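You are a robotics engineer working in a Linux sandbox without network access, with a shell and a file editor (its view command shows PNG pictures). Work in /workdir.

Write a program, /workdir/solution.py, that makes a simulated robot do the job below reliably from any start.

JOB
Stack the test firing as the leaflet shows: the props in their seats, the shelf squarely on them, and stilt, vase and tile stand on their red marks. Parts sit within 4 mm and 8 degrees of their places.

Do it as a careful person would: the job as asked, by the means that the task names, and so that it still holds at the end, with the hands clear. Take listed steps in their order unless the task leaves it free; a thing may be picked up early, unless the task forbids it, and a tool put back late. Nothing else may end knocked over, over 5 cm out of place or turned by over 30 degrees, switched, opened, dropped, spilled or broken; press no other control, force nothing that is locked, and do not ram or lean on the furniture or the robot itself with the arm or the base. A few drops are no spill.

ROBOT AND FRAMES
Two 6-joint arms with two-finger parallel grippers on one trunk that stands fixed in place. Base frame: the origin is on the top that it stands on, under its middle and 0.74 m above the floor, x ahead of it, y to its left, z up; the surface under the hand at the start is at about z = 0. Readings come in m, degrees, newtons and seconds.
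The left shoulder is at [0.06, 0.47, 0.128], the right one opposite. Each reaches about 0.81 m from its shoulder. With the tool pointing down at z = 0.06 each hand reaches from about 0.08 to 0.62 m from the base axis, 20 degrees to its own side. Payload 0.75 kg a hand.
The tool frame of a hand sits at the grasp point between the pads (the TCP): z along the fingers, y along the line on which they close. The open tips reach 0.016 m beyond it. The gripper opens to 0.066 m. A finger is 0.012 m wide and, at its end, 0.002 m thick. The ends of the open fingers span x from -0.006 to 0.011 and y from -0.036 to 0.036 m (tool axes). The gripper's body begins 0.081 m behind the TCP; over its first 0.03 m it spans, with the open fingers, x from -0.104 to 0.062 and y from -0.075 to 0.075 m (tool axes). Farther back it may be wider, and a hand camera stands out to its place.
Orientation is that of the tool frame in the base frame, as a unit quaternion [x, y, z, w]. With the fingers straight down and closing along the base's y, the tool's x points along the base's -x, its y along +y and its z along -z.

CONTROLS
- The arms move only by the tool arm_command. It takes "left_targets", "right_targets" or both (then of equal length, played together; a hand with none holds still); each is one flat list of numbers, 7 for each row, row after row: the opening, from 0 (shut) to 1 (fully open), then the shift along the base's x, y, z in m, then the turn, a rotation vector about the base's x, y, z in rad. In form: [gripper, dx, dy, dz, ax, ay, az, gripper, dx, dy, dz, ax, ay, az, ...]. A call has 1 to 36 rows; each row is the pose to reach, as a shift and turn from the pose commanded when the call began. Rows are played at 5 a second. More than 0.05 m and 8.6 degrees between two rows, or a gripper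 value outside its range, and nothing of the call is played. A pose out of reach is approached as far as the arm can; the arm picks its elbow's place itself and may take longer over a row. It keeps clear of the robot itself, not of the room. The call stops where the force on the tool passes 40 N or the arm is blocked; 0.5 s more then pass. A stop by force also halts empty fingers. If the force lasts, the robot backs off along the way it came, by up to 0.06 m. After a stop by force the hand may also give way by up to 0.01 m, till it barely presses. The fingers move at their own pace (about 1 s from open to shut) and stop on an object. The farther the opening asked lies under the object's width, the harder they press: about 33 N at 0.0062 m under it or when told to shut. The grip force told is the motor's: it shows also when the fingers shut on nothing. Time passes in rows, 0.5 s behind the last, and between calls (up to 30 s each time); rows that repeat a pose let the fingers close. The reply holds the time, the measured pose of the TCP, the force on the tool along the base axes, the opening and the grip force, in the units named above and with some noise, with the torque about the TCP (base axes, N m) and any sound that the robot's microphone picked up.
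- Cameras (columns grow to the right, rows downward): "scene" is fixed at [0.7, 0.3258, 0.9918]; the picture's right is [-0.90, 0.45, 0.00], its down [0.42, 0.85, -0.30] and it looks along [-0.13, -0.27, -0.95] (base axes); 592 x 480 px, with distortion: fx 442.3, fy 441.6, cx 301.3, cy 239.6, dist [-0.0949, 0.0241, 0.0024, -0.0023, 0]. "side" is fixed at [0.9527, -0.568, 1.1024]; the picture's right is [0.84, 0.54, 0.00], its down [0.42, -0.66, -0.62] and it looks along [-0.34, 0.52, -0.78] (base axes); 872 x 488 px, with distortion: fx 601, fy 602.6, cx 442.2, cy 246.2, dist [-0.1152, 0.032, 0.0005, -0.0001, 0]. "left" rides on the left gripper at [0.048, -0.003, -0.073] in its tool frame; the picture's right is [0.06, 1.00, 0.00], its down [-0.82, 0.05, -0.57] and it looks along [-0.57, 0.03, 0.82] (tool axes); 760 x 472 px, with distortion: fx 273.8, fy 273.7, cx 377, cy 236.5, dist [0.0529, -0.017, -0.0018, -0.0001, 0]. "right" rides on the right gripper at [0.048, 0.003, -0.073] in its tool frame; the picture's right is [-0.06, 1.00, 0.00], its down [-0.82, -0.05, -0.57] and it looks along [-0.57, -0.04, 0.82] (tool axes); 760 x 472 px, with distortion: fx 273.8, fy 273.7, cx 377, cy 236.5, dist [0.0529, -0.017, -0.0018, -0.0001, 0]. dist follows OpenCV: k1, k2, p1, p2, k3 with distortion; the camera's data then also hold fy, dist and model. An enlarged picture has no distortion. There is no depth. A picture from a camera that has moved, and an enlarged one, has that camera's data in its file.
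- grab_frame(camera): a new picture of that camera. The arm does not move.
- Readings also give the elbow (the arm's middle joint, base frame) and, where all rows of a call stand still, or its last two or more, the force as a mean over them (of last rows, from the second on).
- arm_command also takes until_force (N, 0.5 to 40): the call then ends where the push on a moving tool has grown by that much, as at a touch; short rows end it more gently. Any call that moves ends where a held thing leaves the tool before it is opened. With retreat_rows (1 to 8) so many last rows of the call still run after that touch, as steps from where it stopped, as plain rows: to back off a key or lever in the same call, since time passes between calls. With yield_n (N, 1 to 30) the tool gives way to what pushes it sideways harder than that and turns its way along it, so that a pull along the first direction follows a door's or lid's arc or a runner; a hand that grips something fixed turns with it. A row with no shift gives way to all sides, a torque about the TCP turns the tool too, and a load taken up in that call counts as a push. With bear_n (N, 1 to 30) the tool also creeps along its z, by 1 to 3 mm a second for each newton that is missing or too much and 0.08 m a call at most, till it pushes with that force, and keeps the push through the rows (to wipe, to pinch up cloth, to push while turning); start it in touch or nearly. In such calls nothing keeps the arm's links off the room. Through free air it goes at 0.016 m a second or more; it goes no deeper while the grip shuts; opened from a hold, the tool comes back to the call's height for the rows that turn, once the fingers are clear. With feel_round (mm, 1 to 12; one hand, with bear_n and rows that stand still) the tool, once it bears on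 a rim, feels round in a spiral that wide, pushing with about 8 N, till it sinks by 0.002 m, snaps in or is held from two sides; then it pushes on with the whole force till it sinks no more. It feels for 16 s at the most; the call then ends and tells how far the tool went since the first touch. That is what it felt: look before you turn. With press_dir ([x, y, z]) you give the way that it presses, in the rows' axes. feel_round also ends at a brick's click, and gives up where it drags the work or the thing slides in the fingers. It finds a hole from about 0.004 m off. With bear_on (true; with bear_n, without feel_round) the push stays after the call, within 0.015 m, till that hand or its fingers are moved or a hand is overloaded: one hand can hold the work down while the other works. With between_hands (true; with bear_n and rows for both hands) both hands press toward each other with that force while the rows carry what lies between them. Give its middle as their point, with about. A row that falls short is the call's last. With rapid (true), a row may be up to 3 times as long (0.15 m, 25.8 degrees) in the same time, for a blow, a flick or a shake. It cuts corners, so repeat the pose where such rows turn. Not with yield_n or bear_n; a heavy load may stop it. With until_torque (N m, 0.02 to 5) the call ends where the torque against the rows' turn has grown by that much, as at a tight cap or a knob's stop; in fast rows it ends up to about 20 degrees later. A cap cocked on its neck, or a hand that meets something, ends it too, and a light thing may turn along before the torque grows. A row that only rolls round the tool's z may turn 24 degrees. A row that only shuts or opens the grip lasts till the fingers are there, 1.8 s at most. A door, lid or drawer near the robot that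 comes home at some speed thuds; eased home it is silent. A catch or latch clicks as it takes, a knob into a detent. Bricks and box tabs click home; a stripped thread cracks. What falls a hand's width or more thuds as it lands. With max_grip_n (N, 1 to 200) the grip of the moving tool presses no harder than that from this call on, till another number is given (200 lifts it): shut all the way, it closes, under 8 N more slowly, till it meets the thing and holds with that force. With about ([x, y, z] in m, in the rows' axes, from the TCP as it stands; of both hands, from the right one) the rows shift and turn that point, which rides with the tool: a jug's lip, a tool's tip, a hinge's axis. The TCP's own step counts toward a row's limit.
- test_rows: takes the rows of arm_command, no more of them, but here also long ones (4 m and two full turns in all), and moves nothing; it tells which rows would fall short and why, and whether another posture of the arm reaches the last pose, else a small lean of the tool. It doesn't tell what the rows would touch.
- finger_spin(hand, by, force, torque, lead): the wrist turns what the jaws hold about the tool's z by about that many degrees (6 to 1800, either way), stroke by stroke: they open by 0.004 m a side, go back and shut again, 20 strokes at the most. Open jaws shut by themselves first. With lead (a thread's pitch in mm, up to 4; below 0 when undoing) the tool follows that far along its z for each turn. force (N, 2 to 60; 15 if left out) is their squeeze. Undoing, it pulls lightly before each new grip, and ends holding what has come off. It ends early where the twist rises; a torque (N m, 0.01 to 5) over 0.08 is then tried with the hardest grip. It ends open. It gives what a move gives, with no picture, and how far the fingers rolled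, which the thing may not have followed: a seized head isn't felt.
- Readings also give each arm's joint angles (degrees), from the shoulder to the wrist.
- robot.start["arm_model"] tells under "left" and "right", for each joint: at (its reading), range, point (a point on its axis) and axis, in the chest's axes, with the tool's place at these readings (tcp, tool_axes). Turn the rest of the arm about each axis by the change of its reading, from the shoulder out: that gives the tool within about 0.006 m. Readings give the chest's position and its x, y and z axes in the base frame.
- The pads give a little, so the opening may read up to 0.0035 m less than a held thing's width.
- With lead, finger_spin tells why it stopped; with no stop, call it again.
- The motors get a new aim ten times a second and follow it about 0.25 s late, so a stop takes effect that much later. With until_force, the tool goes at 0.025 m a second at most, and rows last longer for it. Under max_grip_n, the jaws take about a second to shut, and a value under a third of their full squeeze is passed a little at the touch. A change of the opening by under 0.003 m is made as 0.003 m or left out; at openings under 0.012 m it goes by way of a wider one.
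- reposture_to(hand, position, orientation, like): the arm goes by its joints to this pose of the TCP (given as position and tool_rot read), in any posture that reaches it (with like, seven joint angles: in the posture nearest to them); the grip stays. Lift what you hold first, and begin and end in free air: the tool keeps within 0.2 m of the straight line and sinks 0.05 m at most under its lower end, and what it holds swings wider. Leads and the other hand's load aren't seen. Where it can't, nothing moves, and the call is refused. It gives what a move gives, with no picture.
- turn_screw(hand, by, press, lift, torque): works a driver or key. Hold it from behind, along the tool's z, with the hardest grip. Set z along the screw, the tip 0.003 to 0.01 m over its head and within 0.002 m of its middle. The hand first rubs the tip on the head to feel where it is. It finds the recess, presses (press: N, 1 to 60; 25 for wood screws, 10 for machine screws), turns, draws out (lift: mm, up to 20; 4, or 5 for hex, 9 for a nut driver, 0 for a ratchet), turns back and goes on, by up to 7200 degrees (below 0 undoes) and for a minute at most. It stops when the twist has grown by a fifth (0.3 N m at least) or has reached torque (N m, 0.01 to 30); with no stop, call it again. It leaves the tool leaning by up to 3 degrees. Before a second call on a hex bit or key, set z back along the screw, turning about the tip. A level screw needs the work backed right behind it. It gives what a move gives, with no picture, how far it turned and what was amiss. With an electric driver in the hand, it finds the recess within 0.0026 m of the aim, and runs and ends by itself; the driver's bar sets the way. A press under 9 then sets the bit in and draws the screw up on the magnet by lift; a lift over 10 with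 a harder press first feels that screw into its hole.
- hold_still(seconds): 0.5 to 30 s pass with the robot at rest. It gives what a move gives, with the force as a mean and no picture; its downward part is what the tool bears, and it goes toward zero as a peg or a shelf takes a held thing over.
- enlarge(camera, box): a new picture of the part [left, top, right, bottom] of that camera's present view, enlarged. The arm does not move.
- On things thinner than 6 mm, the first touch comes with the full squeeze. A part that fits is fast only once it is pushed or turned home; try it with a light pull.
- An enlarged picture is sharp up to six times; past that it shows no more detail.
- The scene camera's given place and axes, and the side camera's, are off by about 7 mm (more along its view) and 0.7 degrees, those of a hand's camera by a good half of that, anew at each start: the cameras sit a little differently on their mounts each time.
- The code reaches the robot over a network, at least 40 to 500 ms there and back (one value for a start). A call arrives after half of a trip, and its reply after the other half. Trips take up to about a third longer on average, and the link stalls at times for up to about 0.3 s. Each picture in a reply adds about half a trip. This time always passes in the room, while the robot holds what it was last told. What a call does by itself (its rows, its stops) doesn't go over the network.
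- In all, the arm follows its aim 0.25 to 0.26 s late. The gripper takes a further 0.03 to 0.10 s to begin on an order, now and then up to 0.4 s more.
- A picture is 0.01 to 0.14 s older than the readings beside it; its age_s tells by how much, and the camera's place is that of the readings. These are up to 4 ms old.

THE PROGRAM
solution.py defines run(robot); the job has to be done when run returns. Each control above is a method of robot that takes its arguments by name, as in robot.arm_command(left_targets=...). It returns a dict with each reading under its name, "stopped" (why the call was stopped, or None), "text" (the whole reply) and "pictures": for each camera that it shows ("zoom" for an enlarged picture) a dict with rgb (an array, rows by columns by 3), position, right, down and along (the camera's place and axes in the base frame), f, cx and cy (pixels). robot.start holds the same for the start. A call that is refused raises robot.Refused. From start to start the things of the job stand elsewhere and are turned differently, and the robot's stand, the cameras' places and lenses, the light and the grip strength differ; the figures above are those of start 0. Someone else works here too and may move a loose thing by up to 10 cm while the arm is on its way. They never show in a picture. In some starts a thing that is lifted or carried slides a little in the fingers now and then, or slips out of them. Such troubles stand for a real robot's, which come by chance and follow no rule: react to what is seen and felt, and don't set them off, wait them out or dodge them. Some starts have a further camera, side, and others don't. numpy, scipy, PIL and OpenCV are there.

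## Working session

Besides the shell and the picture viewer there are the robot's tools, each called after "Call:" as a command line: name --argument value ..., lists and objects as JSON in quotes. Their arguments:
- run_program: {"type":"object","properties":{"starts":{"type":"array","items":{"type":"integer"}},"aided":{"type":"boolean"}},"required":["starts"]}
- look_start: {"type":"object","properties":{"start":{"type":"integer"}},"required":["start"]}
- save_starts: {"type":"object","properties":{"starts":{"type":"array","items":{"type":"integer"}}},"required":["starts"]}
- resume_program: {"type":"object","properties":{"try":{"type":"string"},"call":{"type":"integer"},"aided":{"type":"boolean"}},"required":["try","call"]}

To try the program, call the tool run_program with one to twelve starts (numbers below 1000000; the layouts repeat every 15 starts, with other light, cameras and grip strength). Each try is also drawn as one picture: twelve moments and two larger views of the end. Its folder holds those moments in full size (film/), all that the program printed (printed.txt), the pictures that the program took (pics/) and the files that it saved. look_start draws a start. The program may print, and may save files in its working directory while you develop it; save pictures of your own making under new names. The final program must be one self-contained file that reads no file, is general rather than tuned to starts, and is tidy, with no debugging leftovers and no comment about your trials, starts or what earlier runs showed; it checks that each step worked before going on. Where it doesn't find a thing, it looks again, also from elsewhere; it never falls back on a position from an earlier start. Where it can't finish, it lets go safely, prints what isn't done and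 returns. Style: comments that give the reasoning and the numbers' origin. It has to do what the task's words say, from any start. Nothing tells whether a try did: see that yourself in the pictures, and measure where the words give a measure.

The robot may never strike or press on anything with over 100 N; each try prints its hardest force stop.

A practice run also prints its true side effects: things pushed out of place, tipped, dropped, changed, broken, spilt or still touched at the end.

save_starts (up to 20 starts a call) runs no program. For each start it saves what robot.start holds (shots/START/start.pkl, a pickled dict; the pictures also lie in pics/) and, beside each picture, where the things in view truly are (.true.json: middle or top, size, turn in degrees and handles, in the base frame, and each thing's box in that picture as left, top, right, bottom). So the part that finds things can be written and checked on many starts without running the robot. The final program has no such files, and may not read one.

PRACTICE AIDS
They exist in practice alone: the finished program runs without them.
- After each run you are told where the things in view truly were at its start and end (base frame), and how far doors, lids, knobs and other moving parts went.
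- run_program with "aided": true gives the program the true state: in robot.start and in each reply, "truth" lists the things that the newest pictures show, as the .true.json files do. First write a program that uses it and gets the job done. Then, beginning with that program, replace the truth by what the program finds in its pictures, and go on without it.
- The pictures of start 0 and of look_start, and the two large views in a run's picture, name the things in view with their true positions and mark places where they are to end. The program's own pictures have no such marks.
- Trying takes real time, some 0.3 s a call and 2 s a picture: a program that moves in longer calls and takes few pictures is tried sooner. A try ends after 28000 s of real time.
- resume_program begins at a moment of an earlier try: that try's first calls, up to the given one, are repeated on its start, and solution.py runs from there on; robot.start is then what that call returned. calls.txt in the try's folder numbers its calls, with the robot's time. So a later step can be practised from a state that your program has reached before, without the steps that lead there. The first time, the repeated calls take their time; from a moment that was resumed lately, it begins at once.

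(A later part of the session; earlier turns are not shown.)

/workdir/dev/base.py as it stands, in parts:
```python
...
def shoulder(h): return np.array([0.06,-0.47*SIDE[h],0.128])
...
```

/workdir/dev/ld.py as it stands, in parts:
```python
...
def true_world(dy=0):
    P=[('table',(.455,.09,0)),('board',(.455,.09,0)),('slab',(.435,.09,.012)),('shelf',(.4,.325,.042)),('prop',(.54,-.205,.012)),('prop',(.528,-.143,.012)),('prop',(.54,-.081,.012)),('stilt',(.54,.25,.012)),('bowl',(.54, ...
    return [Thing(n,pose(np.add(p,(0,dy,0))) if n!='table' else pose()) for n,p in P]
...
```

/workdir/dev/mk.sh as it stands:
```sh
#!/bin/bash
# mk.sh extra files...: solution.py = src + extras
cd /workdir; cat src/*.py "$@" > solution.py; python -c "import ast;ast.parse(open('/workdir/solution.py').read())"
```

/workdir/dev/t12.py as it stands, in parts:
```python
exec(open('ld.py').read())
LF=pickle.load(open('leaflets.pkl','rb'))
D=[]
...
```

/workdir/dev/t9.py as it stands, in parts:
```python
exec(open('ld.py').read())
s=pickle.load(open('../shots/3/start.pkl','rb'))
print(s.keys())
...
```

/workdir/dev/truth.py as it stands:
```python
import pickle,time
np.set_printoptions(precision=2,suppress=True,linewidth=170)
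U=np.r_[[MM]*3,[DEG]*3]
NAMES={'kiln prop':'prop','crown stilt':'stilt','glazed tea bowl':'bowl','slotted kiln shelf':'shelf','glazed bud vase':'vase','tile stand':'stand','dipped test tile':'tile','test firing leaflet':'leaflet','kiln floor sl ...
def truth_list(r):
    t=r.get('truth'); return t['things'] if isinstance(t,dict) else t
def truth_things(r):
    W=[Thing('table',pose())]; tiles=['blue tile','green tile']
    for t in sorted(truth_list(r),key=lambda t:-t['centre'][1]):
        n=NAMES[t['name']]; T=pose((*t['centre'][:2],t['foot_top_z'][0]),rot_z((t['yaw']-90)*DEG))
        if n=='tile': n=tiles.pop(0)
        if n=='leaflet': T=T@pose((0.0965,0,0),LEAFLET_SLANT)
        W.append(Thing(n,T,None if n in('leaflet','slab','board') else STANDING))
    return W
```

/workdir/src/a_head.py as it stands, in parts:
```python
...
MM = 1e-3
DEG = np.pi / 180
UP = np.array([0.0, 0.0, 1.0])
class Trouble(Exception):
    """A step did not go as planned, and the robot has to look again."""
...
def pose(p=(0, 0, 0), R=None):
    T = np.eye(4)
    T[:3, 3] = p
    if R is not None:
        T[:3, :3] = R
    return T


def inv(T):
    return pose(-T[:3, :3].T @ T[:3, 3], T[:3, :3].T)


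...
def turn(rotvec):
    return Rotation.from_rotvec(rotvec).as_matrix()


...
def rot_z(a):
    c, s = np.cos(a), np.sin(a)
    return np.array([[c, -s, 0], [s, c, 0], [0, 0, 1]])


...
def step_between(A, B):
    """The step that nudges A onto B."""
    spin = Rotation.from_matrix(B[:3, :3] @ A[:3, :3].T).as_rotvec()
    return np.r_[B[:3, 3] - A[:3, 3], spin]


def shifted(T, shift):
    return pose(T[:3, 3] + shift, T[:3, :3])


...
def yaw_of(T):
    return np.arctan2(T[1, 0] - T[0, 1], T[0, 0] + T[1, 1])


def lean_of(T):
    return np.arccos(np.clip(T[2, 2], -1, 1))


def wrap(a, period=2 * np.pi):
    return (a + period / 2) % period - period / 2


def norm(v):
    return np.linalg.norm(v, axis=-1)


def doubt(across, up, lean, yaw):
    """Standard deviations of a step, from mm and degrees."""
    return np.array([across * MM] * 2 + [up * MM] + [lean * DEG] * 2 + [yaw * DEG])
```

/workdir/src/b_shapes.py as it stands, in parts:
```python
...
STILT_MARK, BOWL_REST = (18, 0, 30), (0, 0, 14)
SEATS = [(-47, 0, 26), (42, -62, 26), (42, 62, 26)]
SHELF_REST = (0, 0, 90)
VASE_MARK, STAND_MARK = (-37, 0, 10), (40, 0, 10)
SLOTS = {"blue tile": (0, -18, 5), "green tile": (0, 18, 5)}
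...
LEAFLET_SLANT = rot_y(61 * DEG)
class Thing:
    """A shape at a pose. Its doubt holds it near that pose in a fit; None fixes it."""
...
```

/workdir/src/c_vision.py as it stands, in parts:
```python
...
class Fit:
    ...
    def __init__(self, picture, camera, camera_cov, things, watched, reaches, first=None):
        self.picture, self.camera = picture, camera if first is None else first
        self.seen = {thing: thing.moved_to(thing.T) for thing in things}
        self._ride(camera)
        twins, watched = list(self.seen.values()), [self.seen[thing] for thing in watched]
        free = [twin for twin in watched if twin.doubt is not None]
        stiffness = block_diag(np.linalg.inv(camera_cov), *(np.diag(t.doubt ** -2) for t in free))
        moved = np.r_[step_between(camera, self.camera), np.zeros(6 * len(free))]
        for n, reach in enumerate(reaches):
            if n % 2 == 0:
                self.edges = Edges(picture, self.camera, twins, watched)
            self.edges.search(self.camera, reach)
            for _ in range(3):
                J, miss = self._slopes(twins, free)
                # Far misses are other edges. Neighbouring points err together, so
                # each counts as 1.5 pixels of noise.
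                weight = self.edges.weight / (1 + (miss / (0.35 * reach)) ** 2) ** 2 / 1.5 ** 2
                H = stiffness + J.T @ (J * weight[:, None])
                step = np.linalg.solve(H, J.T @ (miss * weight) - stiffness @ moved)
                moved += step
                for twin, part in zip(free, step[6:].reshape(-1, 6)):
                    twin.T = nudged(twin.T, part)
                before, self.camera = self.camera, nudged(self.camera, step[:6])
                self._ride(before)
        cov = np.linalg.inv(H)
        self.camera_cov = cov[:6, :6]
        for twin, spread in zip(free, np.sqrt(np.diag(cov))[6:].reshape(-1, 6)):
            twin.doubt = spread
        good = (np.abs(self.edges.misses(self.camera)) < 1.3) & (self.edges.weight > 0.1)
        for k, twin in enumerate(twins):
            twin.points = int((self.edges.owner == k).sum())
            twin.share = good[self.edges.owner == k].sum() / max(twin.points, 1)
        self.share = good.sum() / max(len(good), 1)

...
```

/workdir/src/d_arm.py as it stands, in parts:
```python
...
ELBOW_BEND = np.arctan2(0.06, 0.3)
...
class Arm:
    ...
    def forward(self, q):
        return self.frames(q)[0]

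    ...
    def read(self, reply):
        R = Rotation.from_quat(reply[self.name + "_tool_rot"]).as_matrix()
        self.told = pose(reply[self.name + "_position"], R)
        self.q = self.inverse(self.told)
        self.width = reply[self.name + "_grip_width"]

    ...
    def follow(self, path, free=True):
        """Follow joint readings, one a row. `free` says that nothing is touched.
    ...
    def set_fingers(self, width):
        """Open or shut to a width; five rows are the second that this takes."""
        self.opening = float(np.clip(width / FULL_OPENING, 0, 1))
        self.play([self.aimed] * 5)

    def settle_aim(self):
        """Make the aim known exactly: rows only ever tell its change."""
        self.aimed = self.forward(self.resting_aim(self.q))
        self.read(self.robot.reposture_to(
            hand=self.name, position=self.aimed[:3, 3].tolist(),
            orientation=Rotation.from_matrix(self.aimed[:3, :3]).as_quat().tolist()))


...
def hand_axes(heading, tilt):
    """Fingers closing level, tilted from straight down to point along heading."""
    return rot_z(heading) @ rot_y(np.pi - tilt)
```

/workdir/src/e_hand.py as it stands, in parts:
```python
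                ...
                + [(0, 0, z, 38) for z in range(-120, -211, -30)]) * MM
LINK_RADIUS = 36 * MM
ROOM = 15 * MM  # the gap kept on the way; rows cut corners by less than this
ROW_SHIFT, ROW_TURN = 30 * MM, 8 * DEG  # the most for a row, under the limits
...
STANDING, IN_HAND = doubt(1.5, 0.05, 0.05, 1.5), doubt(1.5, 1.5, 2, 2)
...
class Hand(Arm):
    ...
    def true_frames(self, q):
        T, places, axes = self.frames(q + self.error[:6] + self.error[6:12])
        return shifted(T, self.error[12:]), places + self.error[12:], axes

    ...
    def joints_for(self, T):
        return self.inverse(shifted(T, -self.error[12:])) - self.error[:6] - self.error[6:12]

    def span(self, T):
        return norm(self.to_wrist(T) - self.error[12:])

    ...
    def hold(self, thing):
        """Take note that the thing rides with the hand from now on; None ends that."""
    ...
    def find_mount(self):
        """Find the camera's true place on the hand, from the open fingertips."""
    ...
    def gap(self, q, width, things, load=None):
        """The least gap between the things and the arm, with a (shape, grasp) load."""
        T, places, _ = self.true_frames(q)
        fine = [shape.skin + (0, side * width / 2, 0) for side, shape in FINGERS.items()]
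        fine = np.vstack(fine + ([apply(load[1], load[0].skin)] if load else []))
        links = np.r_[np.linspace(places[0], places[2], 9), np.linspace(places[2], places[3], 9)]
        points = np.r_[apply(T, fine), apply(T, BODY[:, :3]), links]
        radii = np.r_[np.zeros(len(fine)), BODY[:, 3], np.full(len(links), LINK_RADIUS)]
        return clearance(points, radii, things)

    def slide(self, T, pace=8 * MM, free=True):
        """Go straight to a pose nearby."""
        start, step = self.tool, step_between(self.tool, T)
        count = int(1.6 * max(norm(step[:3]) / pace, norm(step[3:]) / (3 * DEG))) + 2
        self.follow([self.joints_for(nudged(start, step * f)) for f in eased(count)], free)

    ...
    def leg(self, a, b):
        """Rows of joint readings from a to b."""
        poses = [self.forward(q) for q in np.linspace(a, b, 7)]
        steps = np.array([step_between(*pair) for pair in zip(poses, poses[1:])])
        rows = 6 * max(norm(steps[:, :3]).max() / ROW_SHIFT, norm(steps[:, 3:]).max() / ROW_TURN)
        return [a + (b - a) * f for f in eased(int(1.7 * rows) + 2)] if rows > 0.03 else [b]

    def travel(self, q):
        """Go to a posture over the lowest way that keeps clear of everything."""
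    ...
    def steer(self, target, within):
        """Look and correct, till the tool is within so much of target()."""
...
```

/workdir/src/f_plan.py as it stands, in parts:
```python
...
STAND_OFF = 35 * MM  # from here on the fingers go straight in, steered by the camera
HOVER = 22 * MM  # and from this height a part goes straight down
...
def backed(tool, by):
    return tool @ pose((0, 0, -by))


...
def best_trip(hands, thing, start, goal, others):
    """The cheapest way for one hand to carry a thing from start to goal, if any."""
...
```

```bash
cd /workdir; python - <<'E'
p='/workdir/src/e_hand.py'; s=open(p).read()
s=s.replace("LINK_RADIUS = 36 * MM\n","# The links are bars of some 22 mm radius; the rest is for the doubt in their places.\nLINK_RADIUS = 27 * MM\n")
s=s.replace("T, places, _ = self.true_frames(q)\n        fine","T, (shoulder, _, elbow, wrist, _, _), axes = self.true_frames(q)\n        fine")
s=s.replace("""        links = np.r_[np.linspace(places[0], places[2], 9), np.linspace(places[2], places[3], 9)]
""","""        # The upper arm runs straight for most of its length, then bends to the elbow.
        bar = turn(-ELBOW_BEND * axes[1]) @ (elbow - shoulder)
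        links = np.r_[np.linspace(shoulder, shoulder + bar, 24), np.linspace(elbow, wrist, 16)]
""")
open(p,'w').write(s)
E
cd dev; cat > t10.py <<'E'
exec(open('ld.py').read())
class R: start=pickle.load(open('../shots/3/start.pkl','rb'))
class B: pass
LF=pickle.load(open('leaflets.pkl','rb'))
def leaflet(cx,cy,yaw): return Thing('leaflet',pose((cx,cy,0),rot_z(yaw*DEG))@pose((0.0965,0,0),LEAFLET_SLANT))
hands=[Hand(R,n,B) for n in('left','right')]
for st in map(int,sys.argv[1:]):
    W=true_world(-0.1*(st==10))+[leaflet(*LF[st])]; N={t.name:t for t in W}; props=[t for t in W if t.name=='prop']
    print('---',st)
    for t,b,o in [(N['stilt'],'slab',STILT_MARK),(N['bowl'],'stilt',BOWL_REST),(props[2],'slab',SEATS[2]),(props[1],'slab',SEATS[0]),(props[0],'slab',SEATS[1]),(N['shelf'],'slab',SHELF_REST),(N['vase'],'shelf',VASE_MARK),(N['stand'],'shelf',STAND_MARK),(N['green tile'],'stand',SLOTS['green tile']),(N['blue tile'],'stand',SLOTS['blue tile'])]:
        goal=N[b].T@pose(np.array(o)*MM); t0=time.process_time()
        others=[x for x in W if x is not t]
        tr=best_trip(hands,t,t.T,goal,others)
        if tr.hand:
            s=''
            for at,sp in ((t.T,tr.take),(goal,tr.put)):
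                T=at@sp@tr.grip.T; q=tr.hand.joints_for(T)
                s+=f' | hd {np.degrees(np.arctan2(-T[0,1],T[1,1])):.0f} sp {tr.hand.span(T):.3f} gap {tr.hand.gap(q,tr.grip.opening,others)/MM:.0f} q {(q[:2]/DEG).round()}'
            print(t.name,tr.hand.name,round(tr.cost,1),'tilt',round(np.degrees(np.arctan2(-tr.grip.T[2,0],-tr.grip.T[2,2]))),'w',round(tr.grip.width/MM),s)
        else: print(t.name,'NONE',round(time.process_time()-t0,1))
        t.T=goal
E
python t10.py 14 10 8; python t10.py 0 1 2 4 5 6 7 9 11 12 13 | grep -E "NONE|---|shelf|prop left" | cut -c1-60 | paste -s -d' ' | sed 's/--- /\n/g'
```

```text
--- 14
stilt left 3.7 tilt -10 w 42  | hd 90 sp 0.522 gap 2 q [21. 38.] | hd 90 sp 0.536 gap 2 q [41. 37.]
bowl left 0.0 tilt -10 w 57  | hd -0 sp 0.547 gap 19 q [14. 41.] | hd 100 sp 0.539 gap 12 q [41. 35.]
prop NONE 0.2
prop right 0.4 tilt 30 w 25  | hd -0 sp 0.504 gap 19 q [42. 32.] | hd 60 sp 0.565 gap 12 q [60. 43.]
prop right 0.4 tilt 30 w 25  | hd -0 sp 0.476 gap 30 q [35. 26.] | hd 50 sp 0.565 gap 13 q [50. 43.]
shelf left 0.0 tilt 10 w 24  | hd -0 sp 0.362 gap 19 q [25.  5.] | hd -0 sp 0.544 gap 10 q [48. 33.]
vase right 0.8 tilt 40 w 53  | hd -0 sp 0.338 gap 13 q [55. 12.] | hd 40 sp 0.556 gap 14 q [64. 38.]
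stand right 4.4 tilt 50 w 26  | hd 90 sp 0.440 gap 4 q [25. 32.] | hd 90 sp 0.584 gap 4 q [43. 50.]
green tile right 4.5 tilt 70 w 7  | hd 90 sp 0.344 gap 15 q [26. 24.] | hd 90 sp 0.569 gap 15 q [42. 49.]
blue tile right 1.8 tilt 60 w 7  | hd 90 sp 0.387 gap 21 q [36. 24.] | hd 90 sp 0.566 gap 17 q [41. 44.]
--- 10
stilt left 4.4 tilt -20 w 42  | hd 105 sp 0.530 gap 2 q [28. 40.] | hd 105 sp 0.565 gap 2 q [48. 46.]
bowl left 0.3 tilt -20 w 57  | hd 60 sp 0.552 gap 19 q [17. 43.] | hd 110 sp 0.570 gap 24 q [48. 44.]
prop right 1.1 tilt -30 w 25  | hd 140 sp 0.547 gap 26 q [42. 41.] | hd -110 sp 0.584 gap 20 q [48. 49.]
prop right 0.0 tilt -10 w 25  | hd 90 sp 0.557 gap 30 q [30. 41.] | hd -160 sp 0.558 gap 26 q [57. 39.]
prop right 0.1 tilt -10 w 25  | hd 70 sp 0.551 gap 30 q [22. 40.] | hd -160 sp 0.566 gap 10 q [45. 41.]
shelf left 0.7 tilt 30 w 24  | hd -0 sp 0.356 gap 18 q [46.  9.] | hd -0 sp 0.576 gap 9 q [60. 44.]
vase right 0.2 tilt -20 w 53  | hd -0 sp 0.446 gap 15 q [23. 23.] | hd -170 sp 0.557 gap 15 q [59. 34.]
stand right 2.5 tilt -30 w 26  | hd -90 sp 0.432 gap 4 q [21. 25.] | hd -90 sp 0.572 gap 4 q [40. 42.]
green tile right 0.9 tilt 40 w 7  | hd 90 sp 0.342 gap 21 q [20.  9.] | hd 90 sp 0.569 gap 17 q [39. 39.]
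blue tile right 0.6 tilt -30 w 7  | hd -90 sp 0.383 gap 21 q [33. 12.] | hd -90 sp 0.569 gap 17 q [39. 37.]
--- 8
stilt left 2.9 tilt 0 w 42  | hd -60 sp 0.540 gap 3 q [25. 41.] | hd 180 sp 0.560 gap 3 q [44. 43.]
bowl left 0.0 tilt -10 w 57  | hd -0 sp 0.547 gap 19 q [14. 41.] | hd 70 sp 0.555 gap 16 q [40. 39.]
prop NONE 0.2
prop right 0.4 tilt 30 w 25  | hd -0 sp 0.504 gap 19 q [42. 32.] | hd 60 sp 0.565 gap 12 q [60. 43.]
prop right 0.4 tilt 30 w 25  | hd -0 sp 0.476 gap 30 q [35. 26.] | hd 50 sp 0.565 gap 13 q [50. 43.]
shelf left 0.0 tilt 10 w 24  | hd -0 sp 0.362 gap 19 q [25.  5.] | hd -0 sp 0.544 gap 10 q [48. 33.]
vase right 0.8 tilt 40 w 53  | hd -0 sp 0.338 gap 13 q [55. 12.] | hd 40 sp 0.556 gap 14 q [64. 38.]
stand right 4.4 tilt 50 w 26  | hd 90 sp 0.440 gap 4 q [25. 32.] | hd 90 sp 0.584 gap 4 q [43. 50.]
green tile right 4.5 tilt 70 w 7  | hd 90 sp 0.344 gap 15 q [26. 24.] | hd 90 sp 0.569 gap 15 q [42. 49.]
blue tile right 1.8 tilt 60 w 7  | hd 90 sp 0.387 gap 21 q [36. 24.] | hd 90 sp 0.566 gap 17 q [41. 44.]

0 prop left 1.4 tilt 50 w 25  | hd -50 sp 0.576 gap 28 q [49.  shelf left 0.0 tilt 10 w 24  | hd -0 sp 0.362 gap 19 q [25.  
1 prop NONE 0.2 shelf left 0.0 tilt 10 w 24  | hd -0 sp 0.362 gap 19 q [25.  
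2 prop left 1.4 tilt 50 w 25  | hd -50 sp 0.576 gap 28 q [49.  shelf left 0.0 tilt 10 w 24  | hd -0 sp 0.362 gap 19 q [25.  
4 prop left 1.4 tilt 50 w 25  | hd -50 sp 0.576 gap 28 q [49.  shelf left 0.0 tilt 10 w 24  | hd -0 sp 0.362 gap 19 q [25.  
5 prop left 1.4 tilt 50 w 25  | hd -50 sp 0.576 gap 28 q [49.  shelf left 0.0 tilt 10 w 24  | hd -0 sp 0.362 gap 19 q [25.  
6 prop left 1.4 tilt 50 w 25  | hd -50 sp 0.576 gap 28 q [49.  shelf left 0.0 tilt 10 w 24  | hd -0 sp 0.362 gap 19 q [25.  
7 prop left 1.4 tilt 50 w 25  | hd -50 sp 0.576 gap 10 q [49.  shelf left 0.0 tilt 10 w 24  | hd -0 sp 0.362 gap 19 q [25.  
9 prop left 1.4 tilt 50 w 25  | hd -50 sp 0.576 gap 28 q [49.  shelf left 0.0 tilt 10 w 24  | hd -0 sp 0.362 gap 19 q [25.  
11 prop left 1.4 tilt 50 w 25  | hd -50 sp 0.576 gap 28 q [49.  shelf left 0.0 tilt 10 w 24  | hd -0 sp 0.362 gap 19 q [25.  
12 prop left 1.4 tilt 50 w 25  | hd -50 sp 0.576 gap 28 q [49.  shelf left 0.0 tilt 10 w 24  | hd -0 sp 0.362 gap 19 q [25.  
13 prop left 1.4 tilt 50 w 25  | hd -50 sp 0.576 gap 14 q [49.  shelf left 0.0 tilt 10 w 24  | hd -0 sp 0.362 gap 19 q [25. 
```

```bash
cd /workdir; python - <<'E'
p='/workdir/src/c_vision.py'; s=open(p).read()
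s=s.replace('''        stiffness = block_diag(np.linalg.inv(camera_cov), *(np.diag(t.doubt ** -2) for t in free))
''','''        # A round thing shows no turn, so it keeps the one it has.
        spreads = [t.doubt * (1, 1, 1, 1, 1, 1 if t.shape.period else 1e-3) for t in free]
        stiffness = block_diag(np.linalg.inv(camera_cov), *(np.diag(s ** -2) for s in spreads))
''').replace('''        cov = np.linalg.inv(H)
        self.camera_cov = cov[:6, :6]
        for twin, spread in zip(free, np.sqrt(np.diag(cov))[6:].reshape(-1, 6)):
            twin.doubt = spread
''','''        self.camera_cov = np.linalg.inv(H)[:6, :6]
''')
open(p,'w').write(s)
E
cat > src/h_job.py <<'E'
# ---------------------------------------------------------------------------
# The job.
# ---------------------------------------------------------------------------
# A part, what bears it, its place there, and the depth of its recess in mm.
Step = collections.namedtuple("Step", "name bearer place depth")
# The seat that lies across the bowl from the props is filled first, while the
# other two still leave room for the hand; the same goes for the farther slot.
STEPS = [Step("stilt", "slab", STILT_MARK, 0),
         Step("bowl", "stilt", BOWL_REST, 0),
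         *[Step("prop", "slab", SEATS[k], 4) for k in (2, 0, 1)],
         Step("shelf", "slab", SHELF_REST, 0),
         Step("vase", "shelf", VASE_MARK, 0),
         Step("stand", "shelf", STAND_MARK, 0),
         *[Step(name, "stand", SLOTS[name], 13) for name in ("green tile", "blue tile")]]
LET_GO = doubt(2, 1.5, 2.5, 2.5)


class Job:
    def __init__(self, robot):
        self.robot, self.bench = robot, Bench(robot)
        self.hands = [Hand(robot, name, self.bench) for name in ("left", "right")]

    def goal(self, step):
        bearer = self.bench.named(step.bearer)[0]
        return bearer.T @ pose(np.array(step.place) * MM)

    def begin(self):
        for hand in self.hands:
            hand.follow(hand.leg(hand.q, hand.home))
            hand.settle_aim()
            hand.find_mount()
        self.bench.survey()
        for hand in self.hands:
            self.get_bearings(hand)

    def get_bearings(self, hand):
        """Before a hand comes near anything, it learns its errors from well above."""
        board = self.bench.named("board")[0]
        x, y = board.p[0], hand.shoulder[1] / 2
        for place, tilt in (((x, y * 1.3, 0.21), -10), ((x + 0.04, y * 0.9, 0.17), 0)):
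            hand.travel(hand.joints_for(pose(place, hand_axes(0, tilt * DEG))))
            hand.look()
        hand.travel(hand.home)

    def take(self, hand, thing, grip, spin):
        def target(back):
            return backed(thing.T @ spin @ grip.T, back)

        hand.set_fingers(grip.opening)
        hand.travel(hand.joints_for(target(STAND_OFF)))
        for back, within in ((STAND_OFF, 2.5), (12 * MM, 1.5), (0, 1.0)):
            if back < STAND_OFF:
                hand.slide(target(back))
            hand.steer(lambda: target(back), within * MM)
            if not thing.in_sight:
                raise Trouble(f"the {thing.name} is not where it was")
        hand.set_fingers(0)
        hand.hold(thing)
        hand.look()
        hand.slide(shifted(hand.tool, HOVER * UP), free=False)
        hand.look()

    def put(self, hand, grip, goal, depth):
        thing = hand.held

        def target(height):
            return shifted(goal(), height * UP) @ inv(hand.grasp)

        def height():
            return thing.p[2] - goal()[2, 3]

        hand.travel(hand.joints_for(target(HOVER)))
        hand.steer(lambda: target(HOVER), 2.5 * MM)
        for _ in range(4):
            hand.slide(target(depth + 4 * MM))
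            hand.steer(lambda: target(depth + 4 * MM), 0.7 * MM)
            for aim in [depth - 4 * MM] * (depth > 5 * MM) + [-1.5 * MM]:
                hand.slide(target(aim), pace=4 * MM, free=False)
                hand.look()
                if height() > max(aim, 0) + 1.8 * MM:
                    break
            else:
                break
        hand.set_fingers(grip.opening)
        hand.hold(None)
        thing.doubt = LET_GO
        hand.slide(backed(hand.tool, STAND_OFF), free=False)
        hand.look()
        thing.doubt = STANDING

    def carry(self, thing, trip, goal, depth):
        for hand in self.hands:
            if hand is not trip.hand and norm(hand.q - hand.home) > 0.1:
                hand.travel(hand.home)
        self.take(trip.hand, thing, trip.grip, trip.take)
        self.put(trip.hand, trip.grip, lambda: goal() @ trip.put @ inv(trip.take), depth)

    def do(self, step):
        things = [t for t in self.bench.named(step.name) if t not in self.placed]
        trips = [(best_trip(self.hands, t, t.T, self.goal(step), self.bench.besides(t)), t)
                 for t in things]
        trip, thing = min(trips, key=lambda pair: pair[0].cost)
        self.carry(thing, trip, lambda: self.goal(step), step.depth * MM)
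        self.placed.append(thing)

    def run(self):
        self.placed = []
        self.begin()
        for step in STEPS:
            self.do(step)
        for hand in self.hands:
            hand.travel(hand.home)


def run(robot):
    Job(robot).run()
E
cat > src/g_scene.py <<'E'
class Bench:
    def __init__(self, robot):
        self.robot, self.things = robot, []

    @property
    def watched(self):
        return [thing for thing in self.things if thing.name != "table"]

    def named(self, name):
        return [thing for thing in self.things if thing.name == name]

    def besides(self, thing):
        return [other for other in self.things if other is not thing]


E
cat > dev/trace.py <<'E'
# development only: tracing
import traceback,zlib,sys
LOG=[]; OUT=open('trace.txt','w')
def say(*a): print(*a,file=OUT,flush=True)
class Spy:
    def __init__(s,r): s.r=r; s.start=r.start; s.Refused=r.Refused; s.last=r.start; s.n=0; s.t=0; s.truth=None
    def __getattr__(s,k):
        f=getattr(s.r,k)
        def g(**kw):
            s.last=f(**kw); s.n+=1; s.t=s.last.get('time',s.t)
            if 'left_wrist_force' in s.last: s.read=s.last
            if s.last.get('truth'): s.truth=truth_list(s.last)
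            return s.last
        return g
def true_of(spy,thing):
    ts=[t for t in spy.truth or [] if NAMES[t['name']]==thing.name.split()[-1]]
    if not ts: return ''
    t=min(ts,key=lambda t:norm(t['centre']-thing.middle))
    return f"est-true {(thing.middle-t['centre'])/MM} yaw {wrap(yaw_of(thing.T)-(t['yaw']-90)*DEG,thing.shape.period or 1e-9)/DEG:.1f} tilt {t['tilt']}"
_look=Hand.look
def look(h,*a,**k):
    st=dict(n=h.robot.n+1,hand=h.name,error=h.error.copy(),cov=h.error_cov.copy(),q=h.q.copy(),width=h.width,mount=h.mount,grasp=h.grasp,things=[(t.name,t.T.copy(),t.doubt,t.rides) for t in h.bench.things])
    before=h.tool; g0=h.grasp; t0=time.process_time(); fit=None
    try:
        fit=_look(h,*a,**k); return fit
    finally:
        pic=dict(h.robot.last['pictures'][h.name]); pic['rgb']=cv2.imencode('.jpg',pic['rgb'][...,::-1],[1,93])[1]; st['pic']=pic; st['truth']=h.robot.truth; LOG.append(st)
        f=h.held or FOCUS[0]
        say(f"  look#{len(LOG)-1} t{h.robot.t:.0f} {h.name[0]} sh {fit.share if fit else 0:.2f} corr {step_between(before,h.tool)/U} cpu {time.process_time()-t0:.1f}",
            f"| {f.name} {f.points} {f.share:.2f} p {f.p/MM} lean {lean_of(f.T)/DEG:.1f} {true_of(h.robot,f)}" if f else '', f"dg {step_between(g0,h.grasp)/U}" if h.held else '',
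            'LOW '+' '.join(f'{t.name}:{t.points}:{t.share:.2f}' for t in h.bench.watched if t.points>=20 and t.share<0.45) if any(t.points>=20 and t.share<0.45 for t in h.bench.watched) else '')
Hand.look=look; FOCUS=[None]
def traced(cls,name,text):
    f=getattr(cls,name)
    def g(s,*a,**k):
        pre=text(s,*a,**k)
        if isinstance(pre,str): say(pre)
        r=f(s,*a,**k)
        if callable(pre): say(pre())
        return r
    setattr(cls,name,g)
def force(h): return np.array(h.robot.read[h.name+'_wrist_force'])
traced(Hand,'slide',lambda h,T,*a,**k:(lambda d=step_between(h.tool,T)/U:f"  slide {d} miss {step_between(T,h.tool)/U} F {force(h)}"))
traced(Hand,'travel',lambda h,q,*a,**k:(lambda:f"  travel {h.name} {q/DEG} miss {step_between(h.forward(q),h.told)/U} w {h.width/MM:.1f} F {force(h)}"))
traced(Hand,'set_fingers',lambda h,w:(lambda T=h.told:f"  fingers {w/MM:.0f} -> {h.width/MM:.1f} moved {step_between(T,h.told)/U} F {force(h)}"))
def _c(j,thing,trip,*a,**k):
    FOCUS[0]=thing
    return f"CARRY {thing.name} {trip.hand.name} cost {trip.cost:.1f} tilt {np.degrees(np.arctan2(-trip.grip.T[2,0],-trip.grip.T[2,2])):.0f} w {trip.grip.width/MM:.0f} call {j.robot.n} t {j.robot.t:.0f}"
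traced(Job,'carry',_c)
traced(Job,'put',lambda j,*a,**k:f' PUT call {j.robot.n}')
_run=run
def run(robot):
    spy=Spy(robot); t0=time.time()
    try: _run(spy)
    except Exception: traceback.print_exc(limit=-4,file=sys.stdout)
    finally:
        pickle.dump(LOG,open('looks.pkl','wb')); print(f'looks {len(LOG)} real {time.time()-t0:.0f} cpu {time.process_time():.0f}')
E
cat > dev/aid.py <<'E'
def _survey(b): b.things[:]=truth_things(b.robot.start)
Bench.survey=_survey
E
dev/mk.sh dev/truth.py dev/aid.py dev/trace.py
```

```text
(no output)
```

Call:
run_program --starts '[0]' --aided true

```text
start 0: the program ran to its end; ended at 559 s after 367 calls; force stops 0; side effects: none; picture: runs/019_start0/film.png
truly, at the start (base frame, m): kiln prop middle [0.54, -0.205, 0.044], turned 90.0 degrees; kiln prop middle [0.528, -0.143, 0.044], turned 90.0 degrees; kiln prop middle [0.54, -0.081, 0.044], turned 90.0 degrees; crown stilt middle [0.54, 0.25, 0.019], turned 90.0 degrees; glazed tea bowl middle [0.54, 0.345, 0.03], turned 90.0 degrees; slotted kiln shelf middle [0.4, 0.325, 0.047], turned 90.0 degrees; glazed bud vase middle [0.385, -0.2, 0.047], turned 90.0 degrees; tile stand middle [0.457, -0.11, 0.021], turned 90.0 degrees; dipped test tile middle [0.37, -0.06, 0.042], turned 90.0 degrees; dipped test tile middle [0.37, -0.12, 0.042], turned 90.0 degrees; test firing leaflet middle [0.181, 0.025, 0.133], turned 89.0 degrees; kiln floor slab middle [0.435, 0.09, 0.027], turned 90.0 degrees; kiln ware board middle [0.455, 0.09, 0.021], turned 90.0 degrees
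truly, at the end (base frame, m): kiln prop middle [0.478, 0.028, 0.07], turned 140.0 degrees; kiln prop middle [0.388, 0.089, 0.07], turned 150.0 degrees; kiln prop middle [0.555, 0.146, 0.024], turned 154.0 degrees; crown stilt middle [0.453, 0.09, 0.049], turned -151.0 degrees; glazed tea bowl middle [0.452, 0.088, 0.074], turned -111.0 degrees; slotted kiln shelf middle [0.435, 0.09, 0.104], turned 91.0 degrees; glazed bud vase middle [0.403, 0.096, 0.148], turned 139.0 degrees; tile stand middle [0.457, -0.11, 0.021], turned 90.0 degrees; dipped test tile middle [0.37, -0.06, 0.042], turned 90.0 degrees; dipped test tile middle [0.37, -0.12, 0.042], turned 90.0 degrees; kiln floor slab middle [0.435, 0.09, 0.027], turned 90.0 degrees; kiln ware board middle [0.455, 0.09, 0.021], turned 90.0 degrees; test firing leaflet middle [0.181, 0.025, 0.133], turned 89.0 degrees
Traceback (most recent call last):
  File "solution.py", line 1197, in run
    self.do(step)
    ~~~~~~~^^^^^^
  File "solution.py", line 1190, in do
    self.carry(thing, trip, lambda: self.goal(step), step.depth * MM)
    ~~~~~~~~~~^^^^^^^^^^^^^^^^^^^^^^^^^^^^^^^^^^^^^^^^^^^^^^^^^^^^^^^
  File "solution.py", line 1255, in g
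    pre=text(s,*a,**k)
  File "solution.py", line 1267, in _c
    return f"CARRY {thing.name} {trip.hand.name} cost {trip.cost:.1f} tilt {np.degrees(np.arctan2(-trip.grip.T[2,0],-trip.grip.T[2,2])):.0f} w {trip.grip.width/MM:.0f} call {j.robot.n} t {j.robot.t:.0f}"
                                 ^^^^^^^^^^^^^^
AttributeError: 'NoneType' object has no attribute 'name'
looks 163 real 370 cpu 37
```

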